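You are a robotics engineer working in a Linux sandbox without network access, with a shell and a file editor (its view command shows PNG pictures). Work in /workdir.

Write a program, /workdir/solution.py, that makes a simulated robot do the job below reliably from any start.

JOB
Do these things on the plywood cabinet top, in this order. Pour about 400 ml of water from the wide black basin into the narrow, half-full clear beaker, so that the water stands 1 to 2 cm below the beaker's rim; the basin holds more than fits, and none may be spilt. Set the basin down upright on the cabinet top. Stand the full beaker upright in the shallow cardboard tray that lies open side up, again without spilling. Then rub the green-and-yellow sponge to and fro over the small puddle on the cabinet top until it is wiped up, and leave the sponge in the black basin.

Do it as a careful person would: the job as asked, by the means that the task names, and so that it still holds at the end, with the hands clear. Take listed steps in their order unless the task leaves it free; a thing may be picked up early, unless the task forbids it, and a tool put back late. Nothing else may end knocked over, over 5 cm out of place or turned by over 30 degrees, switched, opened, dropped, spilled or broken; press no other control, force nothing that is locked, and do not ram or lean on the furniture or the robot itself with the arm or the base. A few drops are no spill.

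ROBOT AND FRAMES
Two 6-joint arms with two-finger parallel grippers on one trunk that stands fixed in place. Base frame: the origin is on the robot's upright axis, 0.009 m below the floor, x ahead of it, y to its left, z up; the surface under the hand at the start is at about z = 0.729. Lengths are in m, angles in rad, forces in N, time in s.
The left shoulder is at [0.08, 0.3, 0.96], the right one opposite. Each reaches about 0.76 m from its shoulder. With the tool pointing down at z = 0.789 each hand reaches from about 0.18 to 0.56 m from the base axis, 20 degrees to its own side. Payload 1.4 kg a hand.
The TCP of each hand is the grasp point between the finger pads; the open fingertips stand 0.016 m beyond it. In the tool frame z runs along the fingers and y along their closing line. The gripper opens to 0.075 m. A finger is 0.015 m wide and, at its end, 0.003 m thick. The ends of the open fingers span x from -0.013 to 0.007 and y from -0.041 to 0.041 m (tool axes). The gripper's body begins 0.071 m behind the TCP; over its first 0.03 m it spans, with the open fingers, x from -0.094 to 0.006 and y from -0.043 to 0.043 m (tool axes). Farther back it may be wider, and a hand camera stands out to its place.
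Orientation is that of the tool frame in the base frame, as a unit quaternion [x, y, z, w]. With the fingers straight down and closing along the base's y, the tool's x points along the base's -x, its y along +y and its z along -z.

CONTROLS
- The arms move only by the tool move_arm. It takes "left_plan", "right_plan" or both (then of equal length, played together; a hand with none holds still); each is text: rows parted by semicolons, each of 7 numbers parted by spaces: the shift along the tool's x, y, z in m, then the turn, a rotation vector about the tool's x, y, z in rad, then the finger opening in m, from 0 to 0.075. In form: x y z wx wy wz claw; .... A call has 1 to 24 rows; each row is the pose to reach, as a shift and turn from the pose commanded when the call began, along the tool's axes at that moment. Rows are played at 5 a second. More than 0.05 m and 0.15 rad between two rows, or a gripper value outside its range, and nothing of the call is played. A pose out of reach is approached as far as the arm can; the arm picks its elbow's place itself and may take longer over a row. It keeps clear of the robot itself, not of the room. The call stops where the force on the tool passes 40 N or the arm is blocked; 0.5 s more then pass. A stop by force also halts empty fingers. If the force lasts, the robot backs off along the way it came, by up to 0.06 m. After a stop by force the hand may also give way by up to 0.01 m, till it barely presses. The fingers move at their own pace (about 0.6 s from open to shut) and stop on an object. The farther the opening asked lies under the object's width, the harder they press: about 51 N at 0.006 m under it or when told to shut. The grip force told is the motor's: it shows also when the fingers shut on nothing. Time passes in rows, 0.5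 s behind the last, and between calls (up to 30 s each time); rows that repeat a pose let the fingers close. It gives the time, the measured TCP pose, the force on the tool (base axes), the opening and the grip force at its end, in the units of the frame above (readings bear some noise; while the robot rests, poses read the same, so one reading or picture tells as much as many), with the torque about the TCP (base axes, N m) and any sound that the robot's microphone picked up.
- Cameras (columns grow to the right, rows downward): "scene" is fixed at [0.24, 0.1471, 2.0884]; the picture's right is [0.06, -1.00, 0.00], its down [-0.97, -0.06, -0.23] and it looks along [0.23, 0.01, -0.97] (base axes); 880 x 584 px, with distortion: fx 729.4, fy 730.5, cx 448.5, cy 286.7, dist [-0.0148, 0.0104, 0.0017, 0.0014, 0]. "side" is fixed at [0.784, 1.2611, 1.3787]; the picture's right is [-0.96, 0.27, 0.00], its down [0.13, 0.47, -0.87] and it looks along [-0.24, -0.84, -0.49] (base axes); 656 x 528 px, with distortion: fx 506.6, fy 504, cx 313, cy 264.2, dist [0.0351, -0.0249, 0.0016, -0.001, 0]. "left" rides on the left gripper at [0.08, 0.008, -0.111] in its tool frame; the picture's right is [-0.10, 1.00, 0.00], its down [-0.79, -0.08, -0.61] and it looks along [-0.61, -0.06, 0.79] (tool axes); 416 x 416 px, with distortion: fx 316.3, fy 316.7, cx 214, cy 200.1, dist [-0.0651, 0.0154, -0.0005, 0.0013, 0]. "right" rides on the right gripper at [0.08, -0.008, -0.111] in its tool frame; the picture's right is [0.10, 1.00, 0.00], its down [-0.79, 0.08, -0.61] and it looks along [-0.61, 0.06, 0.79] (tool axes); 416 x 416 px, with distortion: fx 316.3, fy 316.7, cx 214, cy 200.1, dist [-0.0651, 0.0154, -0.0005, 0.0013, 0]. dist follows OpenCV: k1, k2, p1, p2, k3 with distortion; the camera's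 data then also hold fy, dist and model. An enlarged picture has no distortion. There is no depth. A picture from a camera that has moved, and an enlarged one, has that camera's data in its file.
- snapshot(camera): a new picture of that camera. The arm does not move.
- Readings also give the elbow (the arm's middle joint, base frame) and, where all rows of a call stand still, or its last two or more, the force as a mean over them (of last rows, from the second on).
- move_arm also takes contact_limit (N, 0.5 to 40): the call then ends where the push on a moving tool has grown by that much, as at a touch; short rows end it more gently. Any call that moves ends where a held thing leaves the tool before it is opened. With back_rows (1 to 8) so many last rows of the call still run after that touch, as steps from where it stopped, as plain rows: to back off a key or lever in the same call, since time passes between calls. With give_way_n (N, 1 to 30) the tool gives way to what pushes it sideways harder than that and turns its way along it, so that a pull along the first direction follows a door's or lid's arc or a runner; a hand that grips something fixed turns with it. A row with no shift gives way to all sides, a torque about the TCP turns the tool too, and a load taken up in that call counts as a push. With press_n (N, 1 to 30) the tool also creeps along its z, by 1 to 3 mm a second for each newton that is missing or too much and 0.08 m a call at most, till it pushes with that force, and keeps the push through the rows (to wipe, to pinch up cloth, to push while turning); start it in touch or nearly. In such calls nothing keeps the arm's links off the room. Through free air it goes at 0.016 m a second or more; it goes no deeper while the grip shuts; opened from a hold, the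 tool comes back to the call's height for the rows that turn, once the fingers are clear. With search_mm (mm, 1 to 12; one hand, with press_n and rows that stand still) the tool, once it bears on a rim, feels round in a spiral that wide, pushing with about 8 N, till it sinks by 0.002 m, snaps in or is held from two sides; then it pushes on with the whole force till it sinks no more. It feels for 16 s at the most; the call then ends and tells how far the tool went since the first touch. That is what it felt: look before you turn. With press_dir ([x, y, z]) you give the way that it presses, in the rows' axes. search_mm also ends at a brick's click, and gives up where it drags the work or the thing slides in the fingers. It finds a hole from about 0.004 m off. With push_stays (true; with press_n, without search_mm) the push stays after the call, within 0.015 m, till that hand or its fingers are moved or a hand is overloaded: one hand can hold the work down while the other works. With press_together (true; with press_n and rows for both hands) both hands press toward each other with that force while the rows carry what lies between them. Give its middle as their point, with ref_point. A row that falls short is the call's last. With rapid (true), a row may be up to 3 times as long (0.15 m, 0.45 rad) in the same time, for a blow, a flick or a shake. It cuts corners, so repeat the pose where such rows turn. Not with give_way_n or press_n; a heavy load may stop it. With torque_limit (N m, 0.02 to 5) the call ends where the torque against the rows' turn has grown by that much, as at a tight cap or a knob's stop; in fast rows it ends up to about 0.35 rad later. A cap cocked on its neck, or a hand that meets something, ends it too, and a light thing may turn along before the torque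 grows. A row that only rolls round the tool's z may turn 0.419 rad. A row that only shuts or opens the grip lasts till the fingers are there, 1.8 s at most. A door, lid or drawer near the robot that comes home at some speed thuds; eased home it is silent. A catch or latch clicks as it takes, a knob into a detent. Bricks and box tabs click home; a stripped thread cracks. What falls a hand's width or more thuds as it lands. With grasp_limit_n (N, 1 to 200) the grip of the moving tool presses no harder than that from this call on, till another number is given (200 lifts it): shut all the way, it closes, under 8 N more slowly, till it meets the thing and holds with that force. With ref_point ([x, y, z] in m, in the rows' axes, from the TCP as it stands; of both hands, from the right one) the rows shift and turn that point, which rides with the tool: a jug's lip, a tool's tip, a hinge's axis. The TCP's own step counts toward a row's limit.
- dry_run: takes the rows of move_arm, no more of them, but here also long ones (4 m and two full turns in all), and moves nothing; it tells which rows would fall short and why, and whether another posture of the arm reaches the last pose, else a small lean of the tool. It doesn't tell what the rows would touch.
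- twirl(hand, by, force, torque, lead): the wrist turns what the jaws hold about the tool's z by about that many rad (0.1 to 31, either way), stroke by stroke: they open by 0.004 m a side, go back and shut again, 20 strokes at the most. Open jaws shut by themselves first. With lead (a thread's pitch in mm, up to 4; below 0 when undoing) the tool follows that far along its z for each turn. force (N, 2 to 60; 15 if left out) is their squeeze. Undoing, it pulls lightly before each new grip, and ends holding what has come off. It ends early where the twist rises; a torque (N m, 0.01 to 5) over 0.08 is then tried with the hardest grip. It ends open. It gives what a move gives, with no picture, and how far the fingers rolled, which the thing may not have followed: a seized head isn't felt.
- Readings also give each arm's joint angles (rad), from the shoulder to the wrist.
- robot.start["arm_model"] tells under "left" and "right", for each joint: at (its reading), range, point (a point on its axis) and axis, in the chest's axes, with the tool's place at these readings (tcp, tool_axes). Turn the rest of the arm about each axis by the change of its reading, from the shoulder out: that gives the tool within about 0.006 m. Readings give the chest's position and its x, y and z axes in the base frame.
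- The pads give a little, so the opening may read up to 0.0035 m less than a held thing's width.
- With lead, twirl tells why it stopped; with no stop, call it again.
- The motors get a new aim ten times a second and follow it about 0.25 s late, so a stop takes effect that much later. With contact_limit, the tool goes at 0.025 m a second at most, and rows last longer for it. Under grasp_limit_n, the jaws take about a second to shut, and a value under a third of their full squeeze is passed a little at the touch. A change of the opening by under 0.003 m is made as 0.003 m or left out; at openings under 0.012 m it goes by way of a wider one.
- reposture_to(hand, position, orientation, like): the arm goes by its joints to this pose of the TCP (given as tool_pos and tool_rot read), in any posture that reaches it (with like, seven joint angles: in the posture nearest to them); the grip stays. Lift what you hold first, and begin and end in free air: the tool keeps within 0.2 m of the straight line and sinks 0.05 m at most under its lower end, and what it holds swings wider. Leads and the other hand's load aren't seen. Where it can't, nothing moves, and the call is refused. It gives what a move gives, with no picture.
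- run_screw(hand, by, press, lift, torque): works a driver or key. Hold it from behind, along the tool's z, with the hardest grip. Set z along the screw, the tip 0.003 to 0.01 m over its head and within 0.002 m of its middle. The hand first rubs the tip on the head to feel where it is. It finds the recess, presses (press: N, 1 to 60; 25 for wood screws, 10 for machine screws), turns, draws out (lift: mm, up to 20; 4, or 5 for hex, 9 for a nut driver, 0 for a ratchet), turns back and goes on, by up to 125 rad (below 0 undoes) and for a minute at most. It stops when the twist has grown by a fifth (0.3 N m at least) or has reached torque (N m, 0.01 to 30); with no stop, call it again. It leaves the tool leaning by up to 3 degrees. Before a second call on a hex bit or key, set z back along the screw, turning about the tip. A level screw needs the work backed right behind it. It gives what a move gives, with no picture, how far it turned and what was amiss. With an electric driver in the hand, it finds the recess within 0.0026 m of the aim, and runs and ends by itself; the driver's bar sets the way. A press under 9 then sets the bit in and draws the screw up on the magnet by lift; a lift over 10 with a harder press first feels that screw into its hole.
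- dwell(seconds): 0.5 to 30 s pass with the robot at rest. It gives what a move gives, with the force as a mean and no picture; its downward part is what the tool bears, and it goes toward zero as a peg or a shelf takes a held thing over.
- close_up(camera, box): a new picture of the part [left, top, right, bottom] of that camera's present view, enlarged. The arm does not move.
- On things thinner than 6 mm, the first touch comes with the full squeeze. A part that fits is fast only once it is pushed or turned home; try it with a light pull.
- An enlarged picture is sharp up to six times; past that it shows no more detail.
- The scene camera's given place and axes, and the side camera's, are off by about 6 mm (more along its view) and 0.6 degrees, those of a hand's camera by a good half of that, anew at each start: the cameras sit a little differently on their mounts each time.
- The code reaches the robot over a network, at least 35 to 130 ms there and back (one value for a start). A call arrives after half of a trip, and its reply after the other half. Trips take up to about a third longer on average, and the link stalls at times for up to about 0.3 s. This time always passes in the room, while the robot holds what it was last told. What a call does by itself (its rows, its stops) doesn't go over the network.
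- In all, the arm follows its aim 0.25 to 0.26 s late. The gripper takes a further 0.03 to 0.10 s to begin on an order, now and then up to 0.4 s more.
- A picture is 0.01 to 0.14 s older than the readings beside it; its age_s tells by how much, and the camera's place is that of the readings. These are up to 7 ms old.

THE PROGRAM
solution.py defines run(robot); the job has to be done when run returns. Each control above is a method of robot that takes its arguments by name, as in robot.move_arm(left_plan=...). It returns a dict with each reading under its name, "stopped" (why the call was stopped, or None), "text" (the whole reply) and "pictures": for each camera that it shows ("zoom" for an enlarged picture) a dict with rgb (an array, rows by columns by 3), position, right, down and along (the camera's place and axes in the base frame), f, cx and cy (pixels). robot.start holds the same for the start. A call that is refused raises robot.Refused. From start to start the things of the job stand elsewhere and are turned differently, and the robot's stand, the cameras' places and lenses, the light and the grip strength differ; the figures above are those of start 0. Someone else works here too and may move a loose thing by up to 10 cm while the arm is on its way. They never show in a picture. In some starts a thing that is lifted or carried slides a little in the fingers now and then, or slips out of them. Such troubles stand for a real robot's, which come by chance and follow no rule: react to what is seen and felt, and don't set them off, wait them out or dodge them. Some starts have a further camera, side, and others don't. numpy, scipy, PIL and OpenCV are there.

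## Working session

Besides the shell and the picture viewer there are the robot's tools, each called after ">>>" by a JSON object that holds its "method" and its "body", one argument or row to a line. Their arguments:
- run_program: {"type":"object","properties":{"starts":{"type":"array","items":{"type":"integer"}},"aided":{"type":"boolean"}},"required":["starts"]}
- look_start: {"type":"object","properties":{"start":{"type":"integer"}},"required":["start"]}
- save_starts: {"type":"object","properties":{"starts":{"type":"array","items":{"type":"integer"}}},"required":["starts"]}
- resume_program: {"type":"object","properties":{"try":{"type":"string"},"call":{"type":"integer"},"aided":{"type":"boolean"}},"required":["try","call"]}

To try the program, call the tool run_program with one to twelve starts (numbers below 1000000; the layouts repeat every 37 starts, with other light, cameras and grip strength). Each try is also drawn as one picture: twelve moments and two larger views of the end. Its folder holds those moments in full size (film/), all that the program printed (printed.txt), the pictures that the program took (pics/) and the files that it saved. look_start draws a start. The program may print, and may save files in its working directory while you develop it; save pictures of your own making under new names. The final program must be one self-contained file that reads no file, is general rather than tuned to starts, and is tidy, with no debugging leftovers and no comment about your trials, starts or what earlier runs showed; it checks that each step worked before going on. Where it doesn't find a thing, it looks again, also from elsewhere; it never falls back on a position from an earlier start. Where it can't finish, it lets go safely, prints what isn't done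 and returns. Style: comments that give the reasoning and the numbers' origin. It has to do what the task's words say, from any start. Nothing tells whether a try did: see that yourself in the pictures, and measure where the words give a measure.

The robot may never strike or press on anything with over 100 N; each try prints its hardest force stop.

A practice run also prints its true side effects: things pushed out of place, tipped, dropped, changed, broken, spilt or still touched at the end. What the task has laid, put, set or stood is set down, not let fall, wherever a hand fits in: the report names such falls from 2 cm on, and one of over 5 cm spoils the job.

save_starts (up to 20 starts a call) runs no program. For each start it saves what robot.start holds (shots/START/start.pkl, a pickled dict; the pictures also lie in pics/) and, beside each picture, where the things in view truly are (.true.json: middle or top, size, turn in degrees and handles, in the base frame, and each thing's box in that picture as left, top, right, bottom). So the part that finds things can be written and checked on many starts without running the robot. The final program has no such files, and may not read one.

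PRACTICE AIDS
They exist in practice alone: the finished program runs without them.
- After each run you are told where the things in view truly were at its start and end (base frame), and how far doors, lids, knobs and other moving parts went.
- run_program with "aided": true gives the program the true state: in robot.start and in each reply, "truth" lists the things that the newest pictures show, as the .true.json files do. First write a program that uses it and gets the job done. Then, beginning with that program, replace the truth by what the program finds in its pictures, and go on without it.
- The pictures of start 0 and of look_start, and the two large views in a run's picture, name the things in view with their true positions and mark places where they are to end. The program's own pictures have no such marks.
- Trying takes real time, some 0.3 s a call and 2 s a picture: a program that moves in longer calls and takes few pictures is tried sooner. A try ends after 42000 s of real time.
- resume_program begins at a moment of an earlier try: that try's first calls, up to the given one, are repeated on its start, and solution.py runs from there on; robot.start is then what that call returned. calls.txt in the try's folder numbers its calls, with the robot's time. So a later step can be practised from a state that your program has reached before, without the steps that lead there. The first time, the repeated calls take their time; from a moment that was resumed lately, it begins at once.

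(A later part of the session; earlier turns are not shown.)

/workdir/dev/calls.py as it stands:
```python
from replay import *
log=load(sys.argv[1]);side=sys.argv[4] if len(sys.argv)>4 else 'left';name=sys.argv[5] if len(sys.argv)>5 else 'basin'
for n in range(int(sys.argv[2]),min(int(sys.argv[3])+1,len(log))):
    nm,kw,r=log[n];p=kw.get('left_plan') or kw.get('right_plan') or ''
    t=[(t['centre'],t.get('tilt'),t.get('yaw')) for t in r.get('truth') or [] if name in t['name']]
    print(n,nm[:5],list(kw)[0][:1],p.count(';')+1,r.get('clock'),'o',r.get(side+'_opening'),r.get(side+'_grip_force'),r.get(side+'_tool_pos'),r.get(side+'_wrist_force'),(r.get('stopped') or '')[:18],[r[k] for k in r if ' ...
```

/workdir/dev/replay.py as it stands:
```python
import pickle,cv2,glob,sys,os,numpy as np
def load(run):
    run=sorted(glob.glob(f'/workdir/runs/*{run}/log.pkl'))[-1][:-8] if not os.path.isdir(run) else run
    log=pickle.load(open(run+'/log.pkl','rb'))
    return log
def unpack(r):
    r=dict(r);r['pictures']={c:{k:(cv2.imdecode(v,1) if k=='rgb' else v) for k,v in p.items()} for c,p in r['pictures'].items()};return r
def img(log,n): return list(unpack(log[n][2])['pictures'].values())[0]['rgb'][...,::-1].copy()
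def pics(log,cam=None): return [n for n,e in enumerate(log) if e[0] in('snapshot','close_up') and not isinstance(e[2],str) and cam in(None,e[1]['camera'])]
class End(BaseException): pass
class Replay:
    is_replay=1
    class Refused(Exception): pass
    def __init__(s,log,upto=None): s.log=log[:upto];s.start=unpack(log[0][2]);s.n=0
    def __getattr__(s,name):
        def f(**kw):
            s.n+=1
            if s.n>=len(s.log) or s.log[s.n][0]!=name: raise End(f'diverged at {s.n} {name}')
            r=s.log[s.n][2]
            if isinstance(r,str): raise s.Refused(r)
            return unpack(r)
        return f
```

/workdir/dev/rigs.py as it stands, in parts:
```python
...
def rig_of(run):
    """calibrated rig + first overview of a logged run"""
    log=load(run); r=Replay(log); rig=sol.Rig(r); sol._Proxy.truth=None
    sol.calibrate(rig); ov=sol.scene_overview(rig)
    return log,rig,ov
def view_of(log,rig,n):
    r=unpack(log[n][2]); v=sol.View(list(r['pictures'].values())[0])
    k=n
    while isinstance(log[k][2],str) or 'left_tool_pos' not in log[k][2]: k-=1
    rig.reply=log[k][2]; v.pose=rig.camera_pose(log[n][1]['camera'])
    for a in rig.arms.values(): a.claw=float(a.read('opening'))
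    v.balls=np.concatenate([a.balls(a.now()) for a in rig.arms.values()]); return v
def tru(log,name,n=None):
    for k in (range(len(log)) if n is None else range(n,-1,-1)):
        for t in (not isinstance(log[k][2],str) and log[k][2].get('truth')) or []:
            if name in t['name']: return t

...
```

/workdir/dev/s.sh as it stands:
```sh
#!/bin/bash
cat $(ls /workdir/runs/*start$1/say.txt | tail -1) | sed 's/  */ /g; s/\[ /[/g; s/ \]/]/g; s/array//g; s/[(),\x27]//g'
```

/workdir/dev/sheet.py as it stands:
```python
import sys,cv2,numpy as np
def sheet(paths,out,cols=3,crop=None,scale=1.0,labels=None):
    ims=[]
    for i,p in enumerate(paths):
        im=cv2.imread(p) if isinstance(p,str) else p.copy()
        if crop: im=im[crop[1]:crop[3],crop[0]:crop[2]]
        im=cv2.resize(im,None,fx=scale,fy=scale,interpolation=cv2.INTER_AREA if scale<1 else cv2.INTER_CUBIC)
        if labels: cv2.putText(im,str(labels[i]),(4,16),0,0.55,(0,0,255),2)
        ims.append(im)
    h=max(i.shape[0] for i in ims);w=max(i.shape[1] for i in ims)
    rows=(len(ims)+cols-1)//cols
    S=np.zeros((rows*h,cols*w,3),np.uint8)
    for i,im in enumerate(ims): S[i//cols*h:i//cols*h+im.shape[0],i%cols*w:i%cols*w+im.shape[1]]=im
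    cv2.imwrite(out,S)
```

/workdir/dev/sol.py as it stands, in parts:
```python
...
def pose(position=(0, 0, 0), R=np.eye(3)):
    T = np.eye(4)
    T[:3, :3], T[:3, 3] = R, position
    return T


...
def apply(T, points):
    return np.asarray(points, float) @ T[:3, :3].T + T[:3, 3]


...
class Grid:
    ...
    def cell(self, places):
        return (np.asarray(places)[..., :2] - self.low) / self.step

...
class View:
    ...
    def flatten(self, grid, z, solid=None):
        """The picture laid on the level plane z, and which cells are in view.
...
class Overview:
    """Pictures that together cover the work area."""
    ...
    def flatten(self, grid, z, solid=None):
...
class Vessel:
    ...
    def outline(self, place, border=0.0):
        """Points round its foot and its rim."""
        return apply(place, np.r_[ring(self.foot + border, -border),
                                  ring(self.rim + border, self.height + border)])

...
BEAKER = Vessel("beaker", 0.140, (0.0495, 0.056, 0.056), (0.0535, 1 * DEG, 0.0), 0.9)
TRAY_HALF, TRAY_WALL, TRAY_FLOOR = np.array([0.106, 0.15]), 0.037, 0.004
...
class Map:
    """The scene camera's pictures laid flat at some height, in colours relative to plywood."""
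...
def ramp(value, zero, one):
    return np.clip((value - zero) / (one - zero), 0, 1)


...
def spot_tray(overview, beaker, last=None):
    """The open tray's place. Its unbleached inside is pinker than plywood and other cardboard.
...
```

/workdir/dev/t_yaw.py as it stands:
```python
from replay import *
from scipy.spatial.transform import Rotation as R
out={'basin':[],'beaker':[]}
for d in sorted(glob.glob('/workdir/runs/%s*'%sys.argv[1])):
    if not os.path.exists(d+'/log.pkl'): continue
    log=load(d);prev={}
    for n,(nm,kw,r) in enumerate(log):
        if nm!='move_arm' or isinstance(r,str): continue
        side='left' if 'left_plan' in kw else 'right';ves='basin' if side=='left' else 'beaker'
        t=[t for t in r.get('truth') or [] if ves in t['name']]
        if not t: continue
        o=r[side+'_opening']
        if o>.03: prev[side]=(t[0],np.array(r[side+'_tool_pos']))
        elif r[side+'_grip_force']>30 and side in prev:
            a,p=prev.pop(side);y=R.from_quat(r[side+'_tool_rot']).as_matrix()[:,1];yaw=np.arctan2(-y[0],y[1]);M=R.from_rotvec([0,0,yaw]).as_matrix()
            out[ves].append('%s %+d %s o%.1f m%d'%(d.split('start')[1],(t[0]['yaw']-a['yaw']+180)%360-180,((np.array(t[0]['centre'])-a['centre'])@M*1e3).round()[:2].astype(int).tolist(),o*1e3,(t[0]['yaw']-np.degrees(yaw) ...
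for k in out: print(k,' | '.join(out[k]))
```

>>> {"method": "run_program", "body": {
  "starts": [8,10,12,14,15,16],
  "aided": true
}}

```text
start 8: the program ran to its end; ended at 288 s after 191 calls; force stops 0; side effects: none; picture: runs/018_start8/film.png
truly, at the start (base frame, m): black plastic basin middle [0.59, 0.182, 0.766], turned 2.0 degrees; milky plastic beaker middle [0.519, -0.044, 0.783], turned -89.0 degrees; plywood cabinet top top [0.717, 0.234, 0.712], turned -88.0 degrees; hollow top [0.553, -0.292, 0.716], turned -72.0 degrees; sponge middle [0.412, 0.174, 0.729]; near end wall middle [0.402, -0.343, 0.731], turned to 89.2 degrees (shut 90.0, open 0.0); near left corner tab middle [0.367, -0.246, 0.731], turned to 89.2 degrees (shut 92.0, open 0.0); near left corner tab middle [0.349, 0.265, 0.723], turned to 0.0 degrees (shut 92.0, open 0.0); near left corner tab middle [0.351, 0.262, 0.718], turned to -0.0 degrees (shut 92.0, open 0.0); near left corner tab middle [0.349, 0.263, 0.716], turned to -0.0 degrees (shut 92.0, open 0.0); near left corner tab middle [0.346, 0.266, 0.714], turned to 0.0 degrees (shut 92.0, open 0.0); near end wall middle [0.336, 0.39, 0.723], turned to -8.5 degrees (shut 90.0, open 0.0); near end wall middle [0.335, 0.388, 0.718], turned to 0.0 degrees (shut 90.0, open 0.0); near end wall middle [0.336, 0.388, 0.716], turned to 0.0 degrees (shut 90.0, open 0.0); left side wall middle [0.515, 0.277, 0.723], turned to -8.5 degrees (shut 90.0, open 0.0); near end wall middle [0.333, 0.391, 0.714], turned to 0.0 degrees (shut 90.0, open 0.0)
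truly, at the end (base frame, m): black plastic basin middle [0.593, 0.181, 0.766], turned 2.0 degrees; milky plastic beaker middle [0.589, -0.26, 0.787], turned -116.0 degrees; plywood cabinet top top [0.717, 0.234, 0.712], turned -88.0 degrees; hollow top [0.552, -0.292, 0.716], turned -72.0 degrees; sponge middle [0.591, 0.17, 0.733]; near right corner tab middle [0.328, 0.516, 0.723], turned to 0.0 degrees (shut 92.0, open 0.0); near left corner tab middle [0.319, 0.601, 0.733], turned to 0.0 degrees (shut 92.0, open 0.0); near right corner tab middle [0.326, 0.513, 0.718], turned to -0.0 degrees (shut 92.0, open 0.0); near left corner tab middle [0.319, 0.596, 0.729], turned to -0.0 degrees (shut 92.0, open 0.0); near right corner tab middle [0.327, 0.517, 0.714], turned to 0.0 degrees (shut 92.0, open 0.0); near left corner tab middle [0.31, 0.608, 0.727], turned to -0.0 degrees (shut 92.0, open 0.0); near end wall middle [0.336, 0.39, 0.723], turned to -8.5 degrees (shut 90.0, open 0.0); near end wall middle [0.335, 0.388, 0.718], turned to 0.0 degrees (shut 90.0, open 0.0); near end wall middle [0.333, 0.391, 0.714], turned to 0.0 degrees (shut 90.0, open 0.0); near end wall middle [0.336, 0.388, 0.716], turned to 0.0 degrees (shut 90.0, open 0.0); near right corner tab middle [0.433, -0.441, 0.733], turned to 89.2 degrees (shut 92.0, open 0.0)
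truly, parts that move: near end wall turns from 90 (shut) to 0 (open) degrees: 89.2 at the start, 89.2 to 89.2 on the way, 89.2 at the end; near left corner tab turns from 92 (shut) to 0 (open) degrees: 89.2 at the start, 89.2 to 89.2 on the way, 89.2 at the end; near left corner tab turns from 92 (shut) to 0 (open) degrees: 0 at the start, 0 to 0 on the way, 0 at the end; near left corner tab turns from 92 (shut) to 0 (open) degrees: -0 at the start, -0 to -0 on the way, -0 at the end; near left corner tab turns from 92 (shut) to 0 (open) degrees: -0 at the start, -0 to -0 on the way, -0 at the end; near left corner tab turns from 92 (shut) to 0 (open) degrees: 0 at the start, 0 to 0 on the way, 0 at the end; near end wall turns from 90 (shut) to 0 (open) degrees: -8.5 at the start, -8.5 to -8.5 on the way, -8.5 at the end; near end wall turns from 90 (shut) to 0 (open) degrees: 0 at the start, 0 to 0 on the way, 0 at the end

start 10: the program ran to its end; ended at 276 s after 197 calls; force stops 0; side effects: none; picture: runs/018_start10/film.png
truly, at the start (base frame, m): black plastic basin middle [0.659, 0.172, 0.775], turned 102.0 degrees; milky plastic beaker middle [0.528, -0.025, 0.792], turned -54.0 degrees; plywood cabinet top top [0.74, 0.238, 0.722], turned -91.0 degrees; hollow top [0.54, -0.3, 0.725], turned 66.0 degrees; sponge middle [0.478, 0.19, 0.738]; far left corner tab middle [0.351, -0.328, 0.74], turned to 89.2 degrees (shut 92.0, open 0.0); near left corner tab middle [0.374, 0.284, 0.732], turned to 0.0 degrees (shut 92.0, open 0.0); far end wall middle [0.395, -0.235, 0.742], turned to 89.2 degrees (shut 90.0, open 0.0); near left corner tab middle [0.375, 0.282, 0.727], turned to -0.0 degrees (shut 92.0, open 0.0);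 near left corner tab middle [0.373, 0.282, 0.725], turned to -0.0 degrees (shut 92.0, open 0.0); near left corner tab middle [0.37, 0.285, 0.723], turned to 0.0 degrees (shut 92.0, open 0.0); near end wall middle [0.365, 0.41, 0.732], turned to -8.5 degrees (shut 90.0, open 0.0); near end wall middle [0.365, 0.407, 0.727], turned to 0.0 degrees (shut 90.0, open 0.0); near end wall middle [0.366, 0.408, 0.725], turned to 0.0 degrees (shut 90.0, open 0.0); near end wall middle [0.363, 0.411, 0.723], turned to 0.0 degrees (shut 90.0, open 0.0); left side wall middle [0.492, -0.406, 0.74], turned to 82.4 degrees (shut 90.0, open 0.0)
truly, at the end (base frame, m): black plastic basin middle [0.659, 0.176, 0.775], turned 102.0 degrees; milky plastic beaker middle [0.602, -0.308, 0.795], turned -83.0 degrees; plywood cabinet top top [0.74, 0.238, 0.722], turned -91.0 degrees; hollow top [0.54, -0.3, 0.725], turned 66.0 degrees; sponge middle [0.664, 0.173, 0.742]; near right corner tab middle [0.363, 0.536, 0.732], turned to 0.0 degrees (shut 92.0, open 0.0); near right corner tab middle [0.361, 0.533, 0.727], turned to -0.0 degrees (shut 92.0, open 0.0); near left corner tab middle [0.357, 0.621, 0.742], turned to 0.0 degrees (shut 92.0, open 0.0); near right corner tab middle [0.362, 0.537, 0.723], turned to 0.0 degrees (shut 92.0, open 0.0); near left corner tab middle [0.357, 0.616, 0.738], turned to -0.0 degrees (shut 92.0, open 0.0); near left corner tab middle [0.349, 0.629, 0.736], turned to -0.0 degrees (shut 92.0, open 0.0); near end wall middle [0.365, 0.41, 0.732], turned to -8.5 degrees (shut 90.0, open 0.0); near end wall middle [0.365, 0.407, 0.727], turned to 0.0 degrees (shut 90.0, open 0.0); near end wall middle [0.363, 0.411, 0.723], turned to 0.0 degrees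 (shut 90.0, open 0.0); far left corner tab middle [0.351, -0.328, 0.741], turned to 89.2 degrees (shut 92.0, open 0.0); near end wall middle [0.354, 0.746, 0.738], turned to -0.0 degrees (shut 90.0, open 0.0)
truly, parts that move: far left corner tab turns from 92 (shut) to 0 (open) degrees: 89.2 at the start, 89.2 to 89.2 on the way, 89.2 at the end; near left corner tab turns from 92 (shut) to 0 (open) degrees: 0 at the start, 0 to 0 on the way, 0 at the end; far end wall turns from 90 (shut) to 0 (open) degrees: 89.2 at the start, -46 to 89.2 on the way, 89.2 at the end; near left corner tab turns from 92 (shut) to 0 (open) degrees: -0 at the start, -0 to -0 on the way, -0 at the end; near left corner tab turns from 92 (shut) to 0 (open) degrees: -0 at the start, -0 to -0 on the way, -0 at the end; near left corner tab turns from 92 (shut) to 0 (open) degrees: 0 at the start, 0 to 0 on the way, 0 at the end; near end wall turns from 90 (shut) to 0 (open) degrees: -8.5 at the start, -8.5 to -8.5 on the way, -8.5 at the end; near end wall turns from 90 (shut) to 0 (open) degrees: 0 at the start, 0 to 0 on the way, 0 at the end

start 12: the program ran to its end; ended at 297 s after 192 calls; force stops 0; side effects: none; picture: runs/018_start12/film.png
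truly, at the start (base frame, m): black plastic basin middle [0.547, 0.219, 0.764], turned 11.0 degrees; milky plastic beaker middle [0.463, 0.047, 0.78], turned -84.0 degrees; plywood cabinet top top [0.637, 0.325, 0.71], turned -84.0 degrees; hollow top [0.496, -0.193, 0.714], turned 76.0 degrees; sponge middle [0.391, 0.261, 0.726]; left side wall middle [0.467, -0.306, 0.73], turned to 82.4 degrees (shut 90.0, open 0.0); left side wall middle [0.433, 0.355, 0.721], turned to -8.5 degrees (shut 90.0, open 0.0); far left corner tab middle [0.315, -0.254, 0.728], turned to 89.2 degrees (shut 92.0, open 0.0); left side wall middle [0.435, 0.355, 0.716], turned to -0.0 degrees (shut 90.0, open 0.0); left side wall middle [0.433, 0.351, 0.713], turned to -0.0 degrees (shut 90.0, open 0.0); near left corner tab middle [0.269, 0.332, 0.72], turned to 0.0 degrees (shut 92.0, open 0.0); far end wall middle [0.342, -0.155, 0.729], turned to 89.2 degrees (shut 90.0, open 0.0); upturned empty lid middle [0.496, -0.193, 0.713], turned 76.0 degrees; flat tray blank middle [0.414, 0.482, 0.718], turned 99.0 degrees; far left corner tab middle [0.593, 0.383, 0.73], turned to -46.0 degrees (shut 92.0, open 0.0); near end wall middle [0.247, 0.456, 0.721], turned to -8.5 degrees (shut 90.0, open 0.0)
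truly, at the end (base frame, m): black plastic basin middle [0.661, 0.069, 0.764], turned 23.0 degrees; milky plastic beaker middle [0.541, -0.192, 0.784], turned -112.0 degrees; plywood cabinet top top [0.637, 0.325, 0.71], turned -84.0 degrees; hollow top [0.495, -0.193, 0.714], turned 76.0 degrees; sponge middle [0.669, 0.068, 0.73]; near end wall middle [0.247, 0.456, 0.721], turned to -8.5 degrees (shut 90.0, open 0.0); near end wall middle [0.246, 0.453, 0.716], turned to 0.0 degrees (shut 90.0, open 0.0); near right corner tab middle [0.23, 0.581, 0.72], turned to 0.0 degrees (shut 92.0, open 0.0); near end wall middle [0.244, 0.457, 0.711], turned to 0.0 degrees (shut 90.0, open 0.0); near right corner tab middle [0.229, 0.578, 0.716], turned to -0.0 degrees (shut 92.0, open 0.0); near right corner tab middle [0.229, 0.582, 0.711], turned to 0.0 degrees (shut 92.0, open 0.0); near left corner tab middle [0.216, 0.665, 0.731], turned to 0.0 degrees (shut 92.0, open 0.0); near left corner tab middle [0.206, 0.671, 0.724], turned to -0.0 degrees (shut 92.0, open 0.0); near left corner tab middle [0.269, 0.332, 0.72], turned to 0.0 degrees (shut 92.0, open 0.0); flat tray blank middle [0.414, 0.482, 0.718], turned 99.0 degrees; right side wall middle [0.394, 0.608, 0.721], turned to -8.5 degrees (shut 90.0, open 0.0)
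truly, parts that move: left side wall turns from 90 (shut) to 0 (open) degrees: 82.4 at the start, 82.4 to 82.4 on the way, 82.4 at the end; left side wall turns from 90 (shut) to 0 (open) degrees: -8.5 at the start, -8.5 to -8.5 on the way, -8.5 at the end; far left corner tab turns from 92 (shut) to 0 (open) degrees: 89.2 at the start, 89.2 to 89.2 on the way, 89.2 at the end; left side wall turns from 90 (shut) to 0 (open) degrees: -0 at the start, -0 to -0 on the way, -0 at the end; left side wall turns from 90 (shut) to 0 (open) degrees: -0 at the start, -0 to -0 on the way, -0 at the end; near left corner tab turns from 92 (shut) to 0 (open) degrees: 0 at the start, 0 to 89.2 on the way, 0 at the end; far end wall turns from 90 (shut) to 0 (open) degrees: 89.2 at the start, -46 to 89.2 on the way, 89.2 at the end; far left corner tab turns from 92 (shut) to 0 (open) degrees: -46 at the start, -46 to -46 on the way, -46 at the end

start 14: the program ran to its end; ended at 409 s after 315 calls; force stops 0; side effects: open lid tipped; beaker tipped; spilled 871 ml or g; open lid was pushed out of place; vinca pot was pushed out of place; sponge was laid on the spill, not wiped over it; picture: runs/018_start14/film.png
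truly, at the start (base frame, m): black plastic basin middle [0.631, 0.134, 0.775], turned -6.0 degrees; milky plastic beaker middle [0.449, -0.056, 0.791], turned 139.0 degrees; plywood cabinet top top [0.666, 0.207, 0.721], turned -89.0 degrees; hollow top [0.507, -0.342, 0.725], turned -128.0 degrees; sponge middle [0.416, 0.15, 0.737]; near end wall middle [0.383, -0.244, 0.743], turned to 89.2 degrees (shut 90.0, open 0.0); near right corner tab middle [0.317, -0.323, 0.741], turned to 89.2 degrees (shut 92.0, open 0.0); left side wall middle [0.465, 0.254, 0.732], turned to -8.5 degrees (shut 90.0, open 0.0); left side wall middle [0.466, 0.254, 0.727], turned to -0.0 degrees (shut 90.0, open 0.0); left side wall middle [0.465, 0.25, 0.724], turned to -0.0 degrees (shut 90.0, open 0.0); flat tray blank middle [0.457, 0.382, 0.729], turned 94.0 degrees; near left corner tab middle [0.299, 0.245, 0.731], turned to 0.0 degrees (shut 92.0, open 0.0); upturned empty lid middle [0.507, -0.342, 0.724], turned -128.0 degrees; right side wall middle [0.434, -0.433, 0.739], turned to 82.4 degrees (shut 90.0, open 0.0); near end wall middle [0.288, 0.37, 0.732], turned to -8.5 degrees (shut 90.0, open 0.0); near left corner tab middle [0.445, -0.162, 0.744], turned to 89.2 degrees (shut 92.0, open 0.0)
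truly, at the end (base frame, m): black plastic basin middle [0.631, 0.136, 0.775], turned -6.0 degrees; milky plastic beaker middle [0.496, -0.655, 0.685], turned 169.0 degrees; plywood cabinet top top [0.666, 0.207, 0.721], turned -89.0 degrees; hollow top [0.529, -0.48, 0.727], turned -163.0 degrees; sponge middle [0.416, 0.15, 0.737]; near right corner tab middle [0.376, -0.408, 0.815], turned to 89.2 degrees (shut 92.0, open 0.0); near left corner tab middle [0.275, 0.581, 0.742], turned to 0.0 degrees (shut 92.0, open 0.0); near right corner tab middle [0.282, 0.496, 0.731], turned to 0.0 degrees (shut 92.0, open 0.0); near left corner tab middle [0.274, 0.576, 0.738], turned to -0.0 degrees (shut 92.0, open 0.0); near right corner tab middle [0.281, 0.494, 0.727], turned to -0.0 degrees (shut 92.0, open 0.0); near left corner tab middle [0.266, 0.589, 0.735], turned to -0.0 degrees (shut 92.0, open 0.0); near right corner tab middle [0.281, 0.498, 0.722], turned to 0.0 degrees (shut 92.0, open 0.0); near end wall middle [0.288, 0.37, 0.732], turned to -8.5 degrees (shut 90.0, open 0.0); near end wall middle [0.287, 0.368, 0.727], turned to 0.0 degrees (shut 90.0, open 0.0); near end wall middle [0.285, 0.372, 0.722], turned to 0.0 degrees (shut 90.0, open 0.0); near end wall middle [0.473, -0.38, 0.837], turned to 89.2 degrees (shut 90.0, open 0.0)
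truly, parts that move: near end wall turns from 90 (shut) to 0 (open) degrees: 89.2 at the start, 89.2 to 89.2 on the way, 89.2 at the end; near right corner tab turns from 92 (shut) to 0 (open) degrees: 89.2 at the start, 89.2 to 89.2 on the way, 89.2 at the end; left side wall turns from 90 (shut) to 0 (open) degrees: -8.5 at the start, -8.5 to -8.5 on the way, -8.5 at the end; left side wall turns from 90 (shut) to 0 (open) degrees: -0 at the start, -0 to -0 on the way, -0 at the end; left side wall turns from 90 (shut) to 0 (open) degrees: -0 at the start, -0 to -0 on the way, -0 at the end; near left corner tab turns from 92 (shut) to 0 (open) degrees: 0 at the start, 0 to 0 on the way, 0 at the end; right side wall turns from 90 (shut) to 0 (open) degrees: 82.4 at the start, 82.4 to 89.5 on the way, 82.4 at the end; near end wall turns from 90 (shut) to 0 (open) degrees: -8.5 at the start, -8.5 to -8.5 on the way, -8.5 at the end
Trouble in standing the beaker in the tray: the beaker doesn't stand in the tray.
Trouble in standing the beaker in the tray: the beaker doesn't stand in the tray.
Trouble in standing the beaker in the tray: the beaker has slipped out of the fingers.
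Trouble in standing the beaker in the tray: the beaker is not to be seen.
Trouble in standing the beaker in the tray: the beaker is not to be seen.
Not done: standing the beaker in the tray, wiping up the puddle, leaving the sponge in the basin.

start 15: the program ran to its end; ended at 289 s after 190 calls; force stops 0; side effects: none; picture: runs/018_start15/film.png
truly, at the start (base frame, m): black plastic basin middle [0.651, 0.16, 0.764], turned 80.0 degrees; milky plastic beaker middle [0.46, -0.026, 0.78], turned 80.0 degrees; plywood cabinet top top [0.676, 0.215, 0.71], turned -91.0 degrees; hollow top [0.538, -0.298, 0.714], turned -50.0 degrees; sponge middle [0.413, 0.164, 0.727]; near left corner tab middle [0.348, -0.321, 0.731], turned to 89.2 degrees (shut 92.0, open 0.0); near end wall middle [0.416, -0.399, 0.731], turned to 89.2 degrees (shut 90.0, open 0.0); left side wall middle [0.477, 0.268, 0.721], turned to -8.5 degrees (shut 90.0, open 0.0); near left corner tab middle [0.31, 0.264, 0.721], turned to 0.0 degrees (shut 92.0, open 0.0); left side wall middle [0.478, 0.268, 0.716], turned to -0.0 degrees (shut 90.0, open 0.0); left side wall middle [0.476, 0.264, 0.714], turned to -0.0 degrees (shut 90.0, open 0.0); left side wall middle [0.463, -0.208, 0.731], turned to 82.4 degrees (shut 90.0, open 0.0); near left corner tab middle [0.312, 0.261, 0.716], turned to -0.0 degrees (shut 92.0, open 0.0); flat tray blank middle [0.472, 0.396, 0.718], turned 92.0 degrees; near end wall middle [0.303, 0.39, 0.721], turned to -8.5 degrees (shut 90.0, open 0.0); near end wall middle [0.302, 0.387, 0.716], turned to 0.0 degrees (shut 90.0, open 0.0)
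truly, at the end (base frame, m): black plastic basin middle [0.651, 0.16, 0.764], turned 80.0 degrees; milky plastic beaker middle [0.522, -0.287, 0.784], turned 49.0 degrees; plywood cabinet top top [0.676, 0.215, 0.71], turned -91.0 degrees; hollow top [0.538, -0.298, 0.714], turned -50.0 degrees; sponge middle [0.651, 0.154, 0.731]; near right corner tab middle [0.301, 0.516, 0.721], turned to 0.0 degrees (shut 92.0, open 0.0); near left corner tab middle [0.296, 0.601, 0.731], turned to 0.0 degrees (shut 92.0, open 0.0); near right corner tab middle [0.3, 0.513, 0.716], turned to -0.0 degrees (shut 92.0, open 0.0); near left corner tab middle [0.296, 0.596, 0.727], turned to -0.0 degrees (shut 92.0, open 0.0); near right corner tab middle [0.3, 0.517, 0.711], turned to 0.0 degrees (shut 92.0, open 0.0); near left corner tab middle [0.288, 0.609, 0.725], turned to -0.0 degrees (shut 92.0, open 0.0); near left corner tab middle [0.286, 0.606, 0.72], turned to 0.0 degrees (shut 92.0, open 0.0); near left corner tab middle [0.284, 0.605, 0.714], turned to 0.0 degrees (shut 92.0, open 0.0); near end wall middle [0.303, 0.39, 0.721], turned to -8.5 degrees (shut 90.0, open 0.0); near end wall middle [0.302, 0.387, 0.716], turned to 0.0 degrees (shut 90.0, open 0.0); near end wall middle [0.303, 0.388, 0.714], turned to 0.0 degrees (shut 90.0, open 0.0)
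truly, parts that move: near left corner tab turns from 92 (shut) to 0 (open) degrees: 89.2 at the start, 89.2 to 89.2 on the way, 89.2 at the end; near end wall turns from 90 (shut) to 0 (open) degrees: 89.2 at the start, 89.2 to 89.2 on the way, 89.2 at the end; left side wall turns from 90 (shut) to 0 (open) degrees: -8.5 at the start, -8.5 to -8.5 on the way, -8.5 at the end; near left corner tab turns from 92 (shut) to 0 (open) degrees: 0 at the start, 0 to 0 on the way, 0 at the end; left side wall turns from 90 (shut) to 0 (open) degrees: -0 at the start, -0 to -0 on the way, -0 at the end; left side wall turns from 90 (shut) to 0 (open) degrees: -0 at the start, -0 to -0 on the way, -0 at the end; left side wall turns from 90 (shut) to 0 (open) degrees: 82.4 at the start, 82.4 to 82.4 on the way, 82.4 at the end; near left corner tab turns from 92 (shut) to 0 (open) degrees: -0 at the start, -0 to -0 on the way, -0 at the end

start 16: the program ran to its end; ended at 286 s after 197 calls; force stops 0; side effects: none; picture: runs/018_start16/film.png
truly, at the start (base frame, m): black plastic basin middle [0.648, 0.071, 0.772], turned 87.0 degrees; milky plastic beaker middle [0.478, -0.016, 0.788], turned 99.0 degrees; plywood cabinet top top [0.659, 0.238, 0.718], turned -89.0 degrees; hollow top [0.497, -0.287, 0.722], turned 89.0 degrees; sponge middle [0.407, 0.181, 0.734]; far end wall middle [0.339, -0.283, 0.737], turned to 89.2 degrees (shut 90.0, open 0.0); left side wall middle [0.458, 0.285, 0.729], turned to -8.5 degrees (shut 90.0, open 0.0); left side wall middle [0.459, 0.284, 0.724], turned to -0.0 degrees (shut 90.0, open 0.0); left side wall middle [0.458, 0.281, 0.721], turned to -0.0 degrees (shut 90.0, open 0.0); far left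 corner tab middle [0.334, -0.386, 0.736], turned to 89.2 degrees (shut 92.0, open 0.0); near left corner tab middle [0.292, 0.274, 0.728], turned to 0.0 degrees (shut 92.0, open 0.0); upturned empty lid middle [0.497, -0.287, 0.721], turned 89.0 degrees; far right corner tab middle [0.339, -0.18, 0.737], turned to 89.2 degrees (shut 92.0, open 0.0); left side wall middle [0.494, -0.404, 0.738], turned to 82.4 degrees (shut 90.0, open 0.0); flat tray blank middle [0.449, 0.412, 0.726], turned 94.0 degrees; near end wall middle [0.28, 0.4, 0.729], turned to -8.5 degrees (shut 90.0, open 0.0)
truly, at the end (base frame, m): black plastic basin middle [0.647, 0.071, 0.772], turned 87.0 degrees; milky plastic beaker middle [0.557, -0.26, 0.792], turned 62.0 degrees; plywood cabinet top top [0.659, 0.238, 0.718], turned -89.0 degrees; hollow top [0.497, -0.287, 0.722], turned 89.0 degrees; sponge middle [0.653, 0.067, 0.738]; near right corner tab middle [0.274, 0.526, 0.728], turned to 0.0 degrees (shut 92.0, open 0.0); near right corner tab middle [0.272, 0.523, 0.724], turned to -0.0 degrees (shut 92.0, open 0.0); near left corner tab middle [0.266, 0.61, 0.738], turned to 0.0 degrees (shut 92.0, open 0.0); near right corner tab middle [0.273, 0.527, 0.719], turned to 0.0 degrees (shut 92.0, open 0.0); near left corner tab middle [0.266, 0.606, 0.735], turned to -0.0 degrees (shut 92.0, open 0.0); near left corner tab middle [0.257, 0.618, 0.732], turned to -0.0 degrees (shut 92.0, open 0.0); near end wall middle [0.28, 0.4, 0.729], turned to -8.5 degrees (shut 90.0, open 0.0); near end wall middle [0.28, 0.397, 0.724], turned to 0.0 degrees (shut 90.0, open 0.0); near end wall middle [0.277, 0.401, 0.719], turned to 0.0 degrees (shut 90.0, open 0.0); right side wall middle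 [0.44, 0.54, 0.729], turned to -8.5 degrees (shut 90.0, open 0.0); right side wall middle [0.438, 0.539, 0.724], turned to -0.0 degrees (shut 90.0, open 0.0)
truly, parts that move: far end wall turns from 90 (shut) to 0 (open) degrees: 89.2 at the start, -46 to 89.2 on the way, 89.2 at the end; left side wall turns from 90 (shut) to 0 (open) degrees: -8.5 at the start, -8.5 to -8.5 on the way, -8.5 at the end; left side wall turns from 90 (shut) to 0 (open) degrees: -0 at the start, -0 to -0 on the way, -0 at the end; left side wall turns from 90 (shut) to 0 (open) degrees: -0 at the start, -0 to -0 on the way, -0 at the end; far left corner tab turns from 92 (shut) to 0 (open) degrees: 89.2 at the start, -46 to 89.2 on the way, 89.2 at the end; near left corner tab turns from 92 (shut) to 0 (open) degrees: 0 at the start, 0 to 89.2 on the way, 89.2 at the end; far right corner tab turns from 92 (shut) to 0 (open) degrees: 89.2 at the start, 89.2 to 89.2 on the way, 89.2 at the end; left side wall turns from 90 (shut) to 0 (open) degrees: 82.4 at the start, 82.4 to 82.4 on the way, 82.4 at the end
```

```bash
cd /workdir/dev; ./s.sh 14 | sed -n '/ tray /,$p' | grep -v "found basin" | head -40 | cut -c1-150; python3 - <<'E'
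from replay import *
log=load('018_start14');last=None
for n,(nm,kw,r) in enumerate(log):
    if isinstance(r,str): continue
    t=[(t['top'],t['yaw']) for t in r.get('truth') or [] if t['name']=='hollow']
    if t and t!=last: print(n,nm,r.get('clock'),t,r.get('right_tool_pos'));last=t
E
```

```text
[112 159s] tray [0.516 -0.332] 0.58 [9. 10.]
[112 159s] best carry the beaker 0.71
[112 159s] plan pitch 30 yaws [32 3] spot [0.4809 -0.2855] False
[116 169s] stands beaker scene 0.59 [0.3 1.1 0.]
[119 173s] at lag [-1.3 -0.8 -1.9] [0.1 0.3 -0.1] o 0.0448 F [-4.6 -1.1 0.6]
[120 173s] stands beaker scene 0.62 [0. 0.1 0.]
[126 180s] at lag [1.4 0.2 -0.7] [-0.7 -0.2 0.3] o 0.0053 F [-2.5 0. 0.8]
[135 190s] tray2 [0.524 -0.34] 0.46 room 33.0
[139 198s] down lag [-1.8 -2.6 -2.6] [-0.5 0.3 0.1] o 0.0053 F [0. 0.6 -3.2]
[150 206s] found beaker [0.4747 -0.2921] fit 0.86 0.53 level [127. 693.3] err [-0.3 -6.1 -7.6] tilt 0.0 1
[150 206s] tray [0.54 -0.392] 0.46 [33. -50.]
[150 206s] TROUBLE the beaker doesnt stand in the tray
[160 211s] found beaker [0.4744 -0.2924] fit 0.85 0.54 level [126. 693.6] err [-0.6 -6.4 -7.6] tilt 0.0 1
[160 211s] tray [0.54 -0.392] 0.46 [33. -50.]
[160 211s] best carry the beaker 0.43
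[160 211s] plan pitch 30 yaws [2 -4] spot [0.5647 -0.3393] False
[164 220s] stands beaker scene 0.63 [-0.5 1.5 0.]
[167 225s] at lag [-1.3 0.5 -1.5] [0. 0.3 0.] o 0.0452 F [-4.5 0.6 0.1]
[168 225s] stands beaker scene 0.72 [0.3 0.1 0.]
[174 231s] at lag [-0.2 1.5 -1.] [-0.1 0.1 0.4] o 0.0065 F [-2.4 0.7 1.9]
[183 240s] tray2 [0.524 -0.336] 0.4 room 34.0
[187 248s] down lag [-7.5 -5.9 -5.9] [-0.9 1.6 -1.2] o 0.0065 F [3.3 -0.5 -3.7]
[198 256s] found beaker [0.5584 -0.3509] fit 0.86 0.63 level [126.8 713.] err [1.4 -6.9 -7.6] tilt 0.0 1
[198 256s] tray [0.464 -0.312] 0.42 [-43. 30.]
[198 256s] TROUBLE the beaker doesnt stand in the tray
[208 262s] found beaker [0.5583 -0.351] fit 0.87 0.64 level [126.8 717.1] err [1.3 -7.  -7.6] tilt 0.0 1
[208 262s] tray [0.464 -0.312] 0.42 [-43. 30.]
[208 262s] best carry the beaker 0.91
[208 262s] plan pitch 30 yaws [-5 3] spot [0.4871 -0.2824] False
[212 270s] stands beaker scene 0.63 [-0.1 0.2 0.]
[215 275s] at lag [0.5 0.5 -0.9] [0. -0.1 -0.] o 0.0452 F [1.5 0.3 -0.2]
[216 275s] stands beaker scene 0.69 [0.4 0.2 0.]
[222 282s] at lag [-0.2 2.3 -1.2] [-0. 0.1 0.8] o 0.0065 F [0. 0.1 0.1]
[227 291s] STOPPED stopped in row 9 right hand: the held thing left the tool; the commanded pose is now the measured one
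[227 291s] TROUBLE the beaker has slipped out of the fingers
[228 292s] NOTE heard thud
[270 351s] TROUBLE the beaker is not to be seen
[311 406s] TROUBLE the beaker is not to be seen
0 start 0.0 [([0.507, -0.342, 0.725], -128.0)] [0.396, -0.3004, 0.8841]
224 move_arm 285.7 [([0.507, -0.343, 0.725], -129.0)] [0.5789, -0.3917, 0.8786]
225 move_arm 287.7 [([0.507, -0.344, 0.725], -129.0)] [0.5612, -0.3886, 0.892]
227 move_arm 291.2 [([0.54, -0.416, 0.722], -144.0)] [0.526, -0.3402, 0.9309]
228 move_arm 292.2 [([0.529, -0.481, 0.727], -163.0)] [0.526, -0.3401, 0.9309]
229 move_arm 293.0 [([0.53, -0.481, 0.727], -163.0)] [0.526, -0.3401, 0.9309]
270 move_arm 350.6 [([0.529, -0.481, 0.727], -163.0)] [0.2323, -0.5082, 0.9926]
301 move_arm 386.7 [([0.529, -0.48, 0.727], -163.0)] [0.5325, -0.206, 0.9765]
```

```bash
cd /workdir/dev; python3 calls.py 018_start14 221 228 right beaker | cut -c1-170; cat > t_tr2.py <<'E'
from rigs import *
from sol import *
from sheet import sheet
ims=[];labs=[]
log,rig,ov=rig_of(sys.argv[1])
for n in map(int,sys.argv[2:]):
        ks=[k for k in pics(log,'scene') if k<=n][-6:-2];p=np.array(tru(log,'hollow')['top'][:2]);b=pose(np.array(tru(log,'beaker',n)['centre'])-[0,0,.073])
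        ov=Overview(rig.top,[view_of(log,rig,k) for k in ks]);flat=Map(ov,TRAY_WALL,.002,BEAKER.outline(b,.005))
        card = (ramp(flat.pink, 0.004, 0.014) * ramp(flat.pink, 0.09, 0.06)* ramp(np.abs(flat.warm + 0.03), 0.11, 0.07) * ramp(flat.light, -0.8, -0.5))
        im,s=ov.flatten(flat.grid,flat.z);c=np.dstack([card*255]*3);c[~flat.seen]=[90,0,0]
        T,fit=spot_tray(ov,b);pts=np.int32(flat.grid.cell(apply(T,[[a*TRAY_HALF[0],b*TRAY_HALF[1],0] for a,b in((1,1),(1,-1),(-1,-1),(-1,1))]))[:,::-1])
        i,j=np.int32(flat.grid.cell(p));w=np.s_[max(i-115,0):i+115,max(j-130,0):j+130]
        c=cv2.polylines(np.uint8(c).copy(),[pts],True,(0,255,0))
        ims+= [np.uint8(x[w][::-1,::-1,::-1]).copy() for x in (im,c)];labs+=['',n]
sheet(ims,'sh0.png',6,None,1,labs)
E
python3 t_tr2.py 018_start14 112 150 198
```

```text
221 move_ r 2 280.6 o 0.0065 28.6 [0.5528, -0.3965, 0.8221] [-0.2, 0.9, -0.2]   [([0.555, -0.346, 0.795], 1, 110.0)]
222 move_ r 2 281.5 o 0.0065 28.8 [0.5528, -0.3966, 0.8221] [0.0, 0.1, 0.1]   [([0.555, -0.346, 0.795], 1, 110.0)]
223 move_ r 8 283.8 o 0.0065 28.3 [0.5535, -0.3966, 0.8257] [7.5, -1.8, -11.9]   [([0.554, -0.347, 0.796], 2, 110.0)]
224 move_ r 4 285.7 o 0.0027 53.9 [0.5789, -0.3917, 0.8786] [2.2, 0.6, -3.7]   [([0.58, -0.339, 0.797], 2, 97.0)]
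225 move_ r 7 287.7 o 0.0027 52.8 [0.5612, -0.3886, 0.892] [-5.3, 2.3, -10.8]   [([0.559, -0.346, 0.801], 9, 98.0)]
226 move_ r 1 288.4 o 0.0027 53.4 [0.56, -0.3944, 0.8908] [-5.4, 1.1, -6.9]   [([0.558, -0.351, 0.801], 8, 98.0)]
227 move_ r 11 291.2 o 0.0 41.6 [0.526, -0.3402, 0.9309] [0.3, -0.9, -0.6] stopped in row 9 (  [([0.571, -0.543, 0.761], 15, -160.0)]
228 move_ l 2 292.2 o 0.0 41.9 [0.526, -0.3401, 0.9309] [0.1, 0.4, 0.3]  ['thud'] [([0.497, -0.655, 0.685], 86, 171.0)]
```

View /workdir/dev/sh0.png

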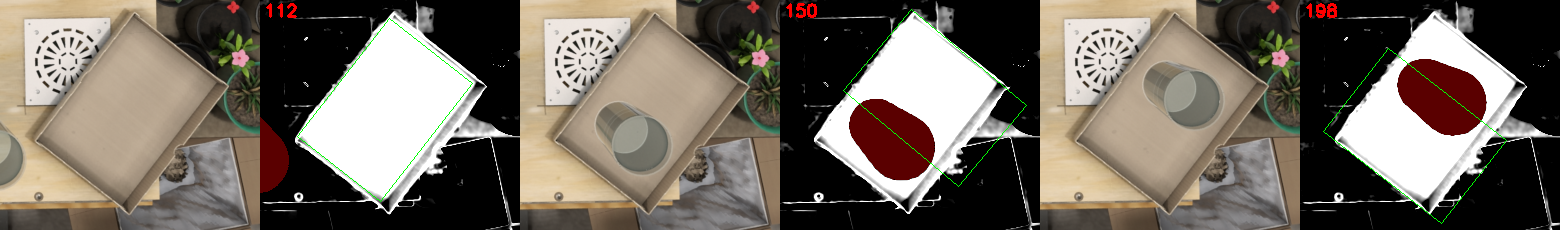

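```bash
cd /workdir/dev; cat > t_gf.py <<'E'
from replay import *
import itertools
for d in sorted(glob.glob('/workdir/runs/%s*'%sys.argv[1])):
    if not os.path.exists(d+'/log.pkl'): continue
    log=load(d);cur=None
    for n,(nm,kw,r) in enumerate(log):
        if nm!='move_arm' or isinstance(r,str): continue
        side='left' if 'left_plan' in kw else 'right';claw=float(kw[side+'_plan'].split()[-1])
        if claw==0:
            if cur is None: cur=[side,n,[],[]]
            o,f=r[side+'_opening']*1e3,r[side+'_grip_force']
            if 'grasp_limit_n' in kw: cur[2].append('%.1f/%d'%(o,f))
            else: cur[3].append((round(o,1),int(f)))
        elif cur and cur[0]==side:
            print(d.split('start')[1],cur[0][0],cur[1],*cur[2],'| o',*[k for k,_ in itertools.groupby(o for o,f in cur[3])],'f',min(f for o,f in cur[3]),max(f for o,f in cur[3]));cur=None
E
python3 t_gf.py 018; python3 t_gf.py '01[236]' | cut -c1-110; python3 t_yaw.py 018
```

```text
10 l 52 3.8/17 3.4/18 3.4/18 3.4/18 3.4/18 | o 3.8 3.4 3.8 3.4 f 17 19
10 r 128 6.8/44 6.8/45 6.8/46 6.8/45 6.8/45 | o 6.8 6.1 f 42 45
12 l 52 9.2/26 9.1/26 9.1/26 9.1/26 9.0/56 | o 8.8 8.7 8.6 f 55 56
12 r 122 6.2/6 6.2/6 6.2/5 6.2/16 5.9/55 | o 5.9 f 55 56
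14 l 52 8.7/32 8.7/32 8.7/32 8.7/32 8.7/32 | o 8.4 8.7 8.4 f 31 32
14 r 122 6.1/5 6.1/5 6.1/4 5.7/13 5.3/53 | o 5.3 f 53 54
14 r 170 9.5/2 9.1/2 6.5/22 6.5/22 6.5/22 | o 6.8 6.5 f 20 23
14 r 218 6.5/28 6.5/28 6.5/28 6.5/28 6.5/28 | o 6.5 2.7 0.0 f 28 53
15 l 52 9.0/5 9.0/5 9.0/5 8.4/32 8.4/31 | o 8.4 8.1 f 30 32
15 r 119 5.2/6 5.2/5 5.2/5 4.9/14 4.6/53 | o 4.6 f 52 53
16 l 52 9.4/4 9.4/4 9.4/4 8.6/31 8.6/31 | o 8.6 8.2 f 29 31
16 r 128 6.6/44 6.6/44 6.6/44 6.6/44 6.6/44 | o 6.6 6.2 f 43 44
8 l 52 9.5/30 9.5/30 9.5/30 9.5/30 9.1/58 | o 9.1 f 57 58
8 r 122 6.8/38 6.8/38 6.8/38 6.8/38 6.8/38 | o 6.8 6.5 f 35 39
0 l 49 | o 6.5 6.1 5.8 f 50 51
0 r 126 | o 5.1 f 50 51
13 l 49 | o 10.0 9.6 f 55 56
13 r 105 | o 5.9 f 55 56
6 l 49 | o 5.7 0.0 f 46 60
6 l 84 | o 3.4 3.2 3.1 f 59 60
6 r 152 | o 6.4 5.7 f 59 60
0 l 49 | o 5.8 5.4 f 50 51
0 r 119 | o 5.1 f 50 51
1 l 49 | o 6.7 0.0 f 43 56
1 l 70 | o 8.7 8.4 8.1 f 56 57
1 r 140 | o 5.8 5.5 f 56 57
13 l 49 | o 10.0 9.6 f 55 56
13 r 113 | o 5.9 f 55 56
2 l 49 | o 5.7 5.5 f 56 57
2 r 122 | o 5.7 f 56 57
3 l 49 | o 6.8 6.5 f 58 59
3 r 122 | o 5.8 f 58 59
6 l 49 | o 6.7 0.0 f 46 60
10 l 52 | o 3.4 3.0 f 50 51
10 r 121 | o 5.7 f 50 51
11 l 52 | o 8.7 8.6 8.5 f 56 57
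11 r 124 | o 6.8 6.7 f 56 57
2 l 52 | o 6.0 5.9 5.7 f 56 57
2 r 124 | o 5.7 f 56 57
2 r 184 | o 5.5 5.6 f 56 57
2 r 238 | o 6.4 f 56 57
2 r 292 | o 7.6 7.1 6.9 6.7 6.6 f 56 57
2 r 346 | o 7.1 6.6 f 56 57
4 l 52 | o 9.1 9.0 8.0 7.8 f 58 59
4 r 133 | o 5.4 f 58 59
5 l 52 | o 3.4 3.1 f 53 54
5 r 118 | o 6.1 f 53 54
7 l 52 | o 6.5 3.4 3.0 f 55 56
7 r 124 | o 5.3 f 55 56
8 l 52 | o 9.5 9.1 f 57 58
8 r 127 | o 5.3 f 57 58
8 r 181 | o 6.1 f 57 58
8 r 246 | o 5.3 5.7 f 57 58
8 r 308 | o 6.8 6.5 5.7 f 57 58
8 r 373 | o 6.8 f 57 58
9 l 52 | o 8.9 8.4 8.2 f 58 59
9 r 127 | o 6.0 5.8 f 58 59
9 r 195 | o 6.5 0.0 f 44 59
9 r 228 | o 5.5 4.6 f 58 59
basin 12 +1 [2, 0] o9.0 m18 | 14 +1 [1, 0] o8.7 m12 | 15 +1 [0, -2] o8.4 m93 | 16 +2 [2, 0] o8.6 m94 | 8 +1 [0, -1] o9.5 m12
beaker 10 +4 [-4, 2] o6.8 m281 | 12 -2 [1, -1] o5.9 m231 | 14 +3 [-3, -1] o5.3 m109 | 14 -11 [23, 7] o2.7 m101 | 15 +2 [-1, -2] o4.6 m47 | 16 -4 [1, 2] o6.6 m58 | 8 +1 [-1, -1] o6.8 m240
```

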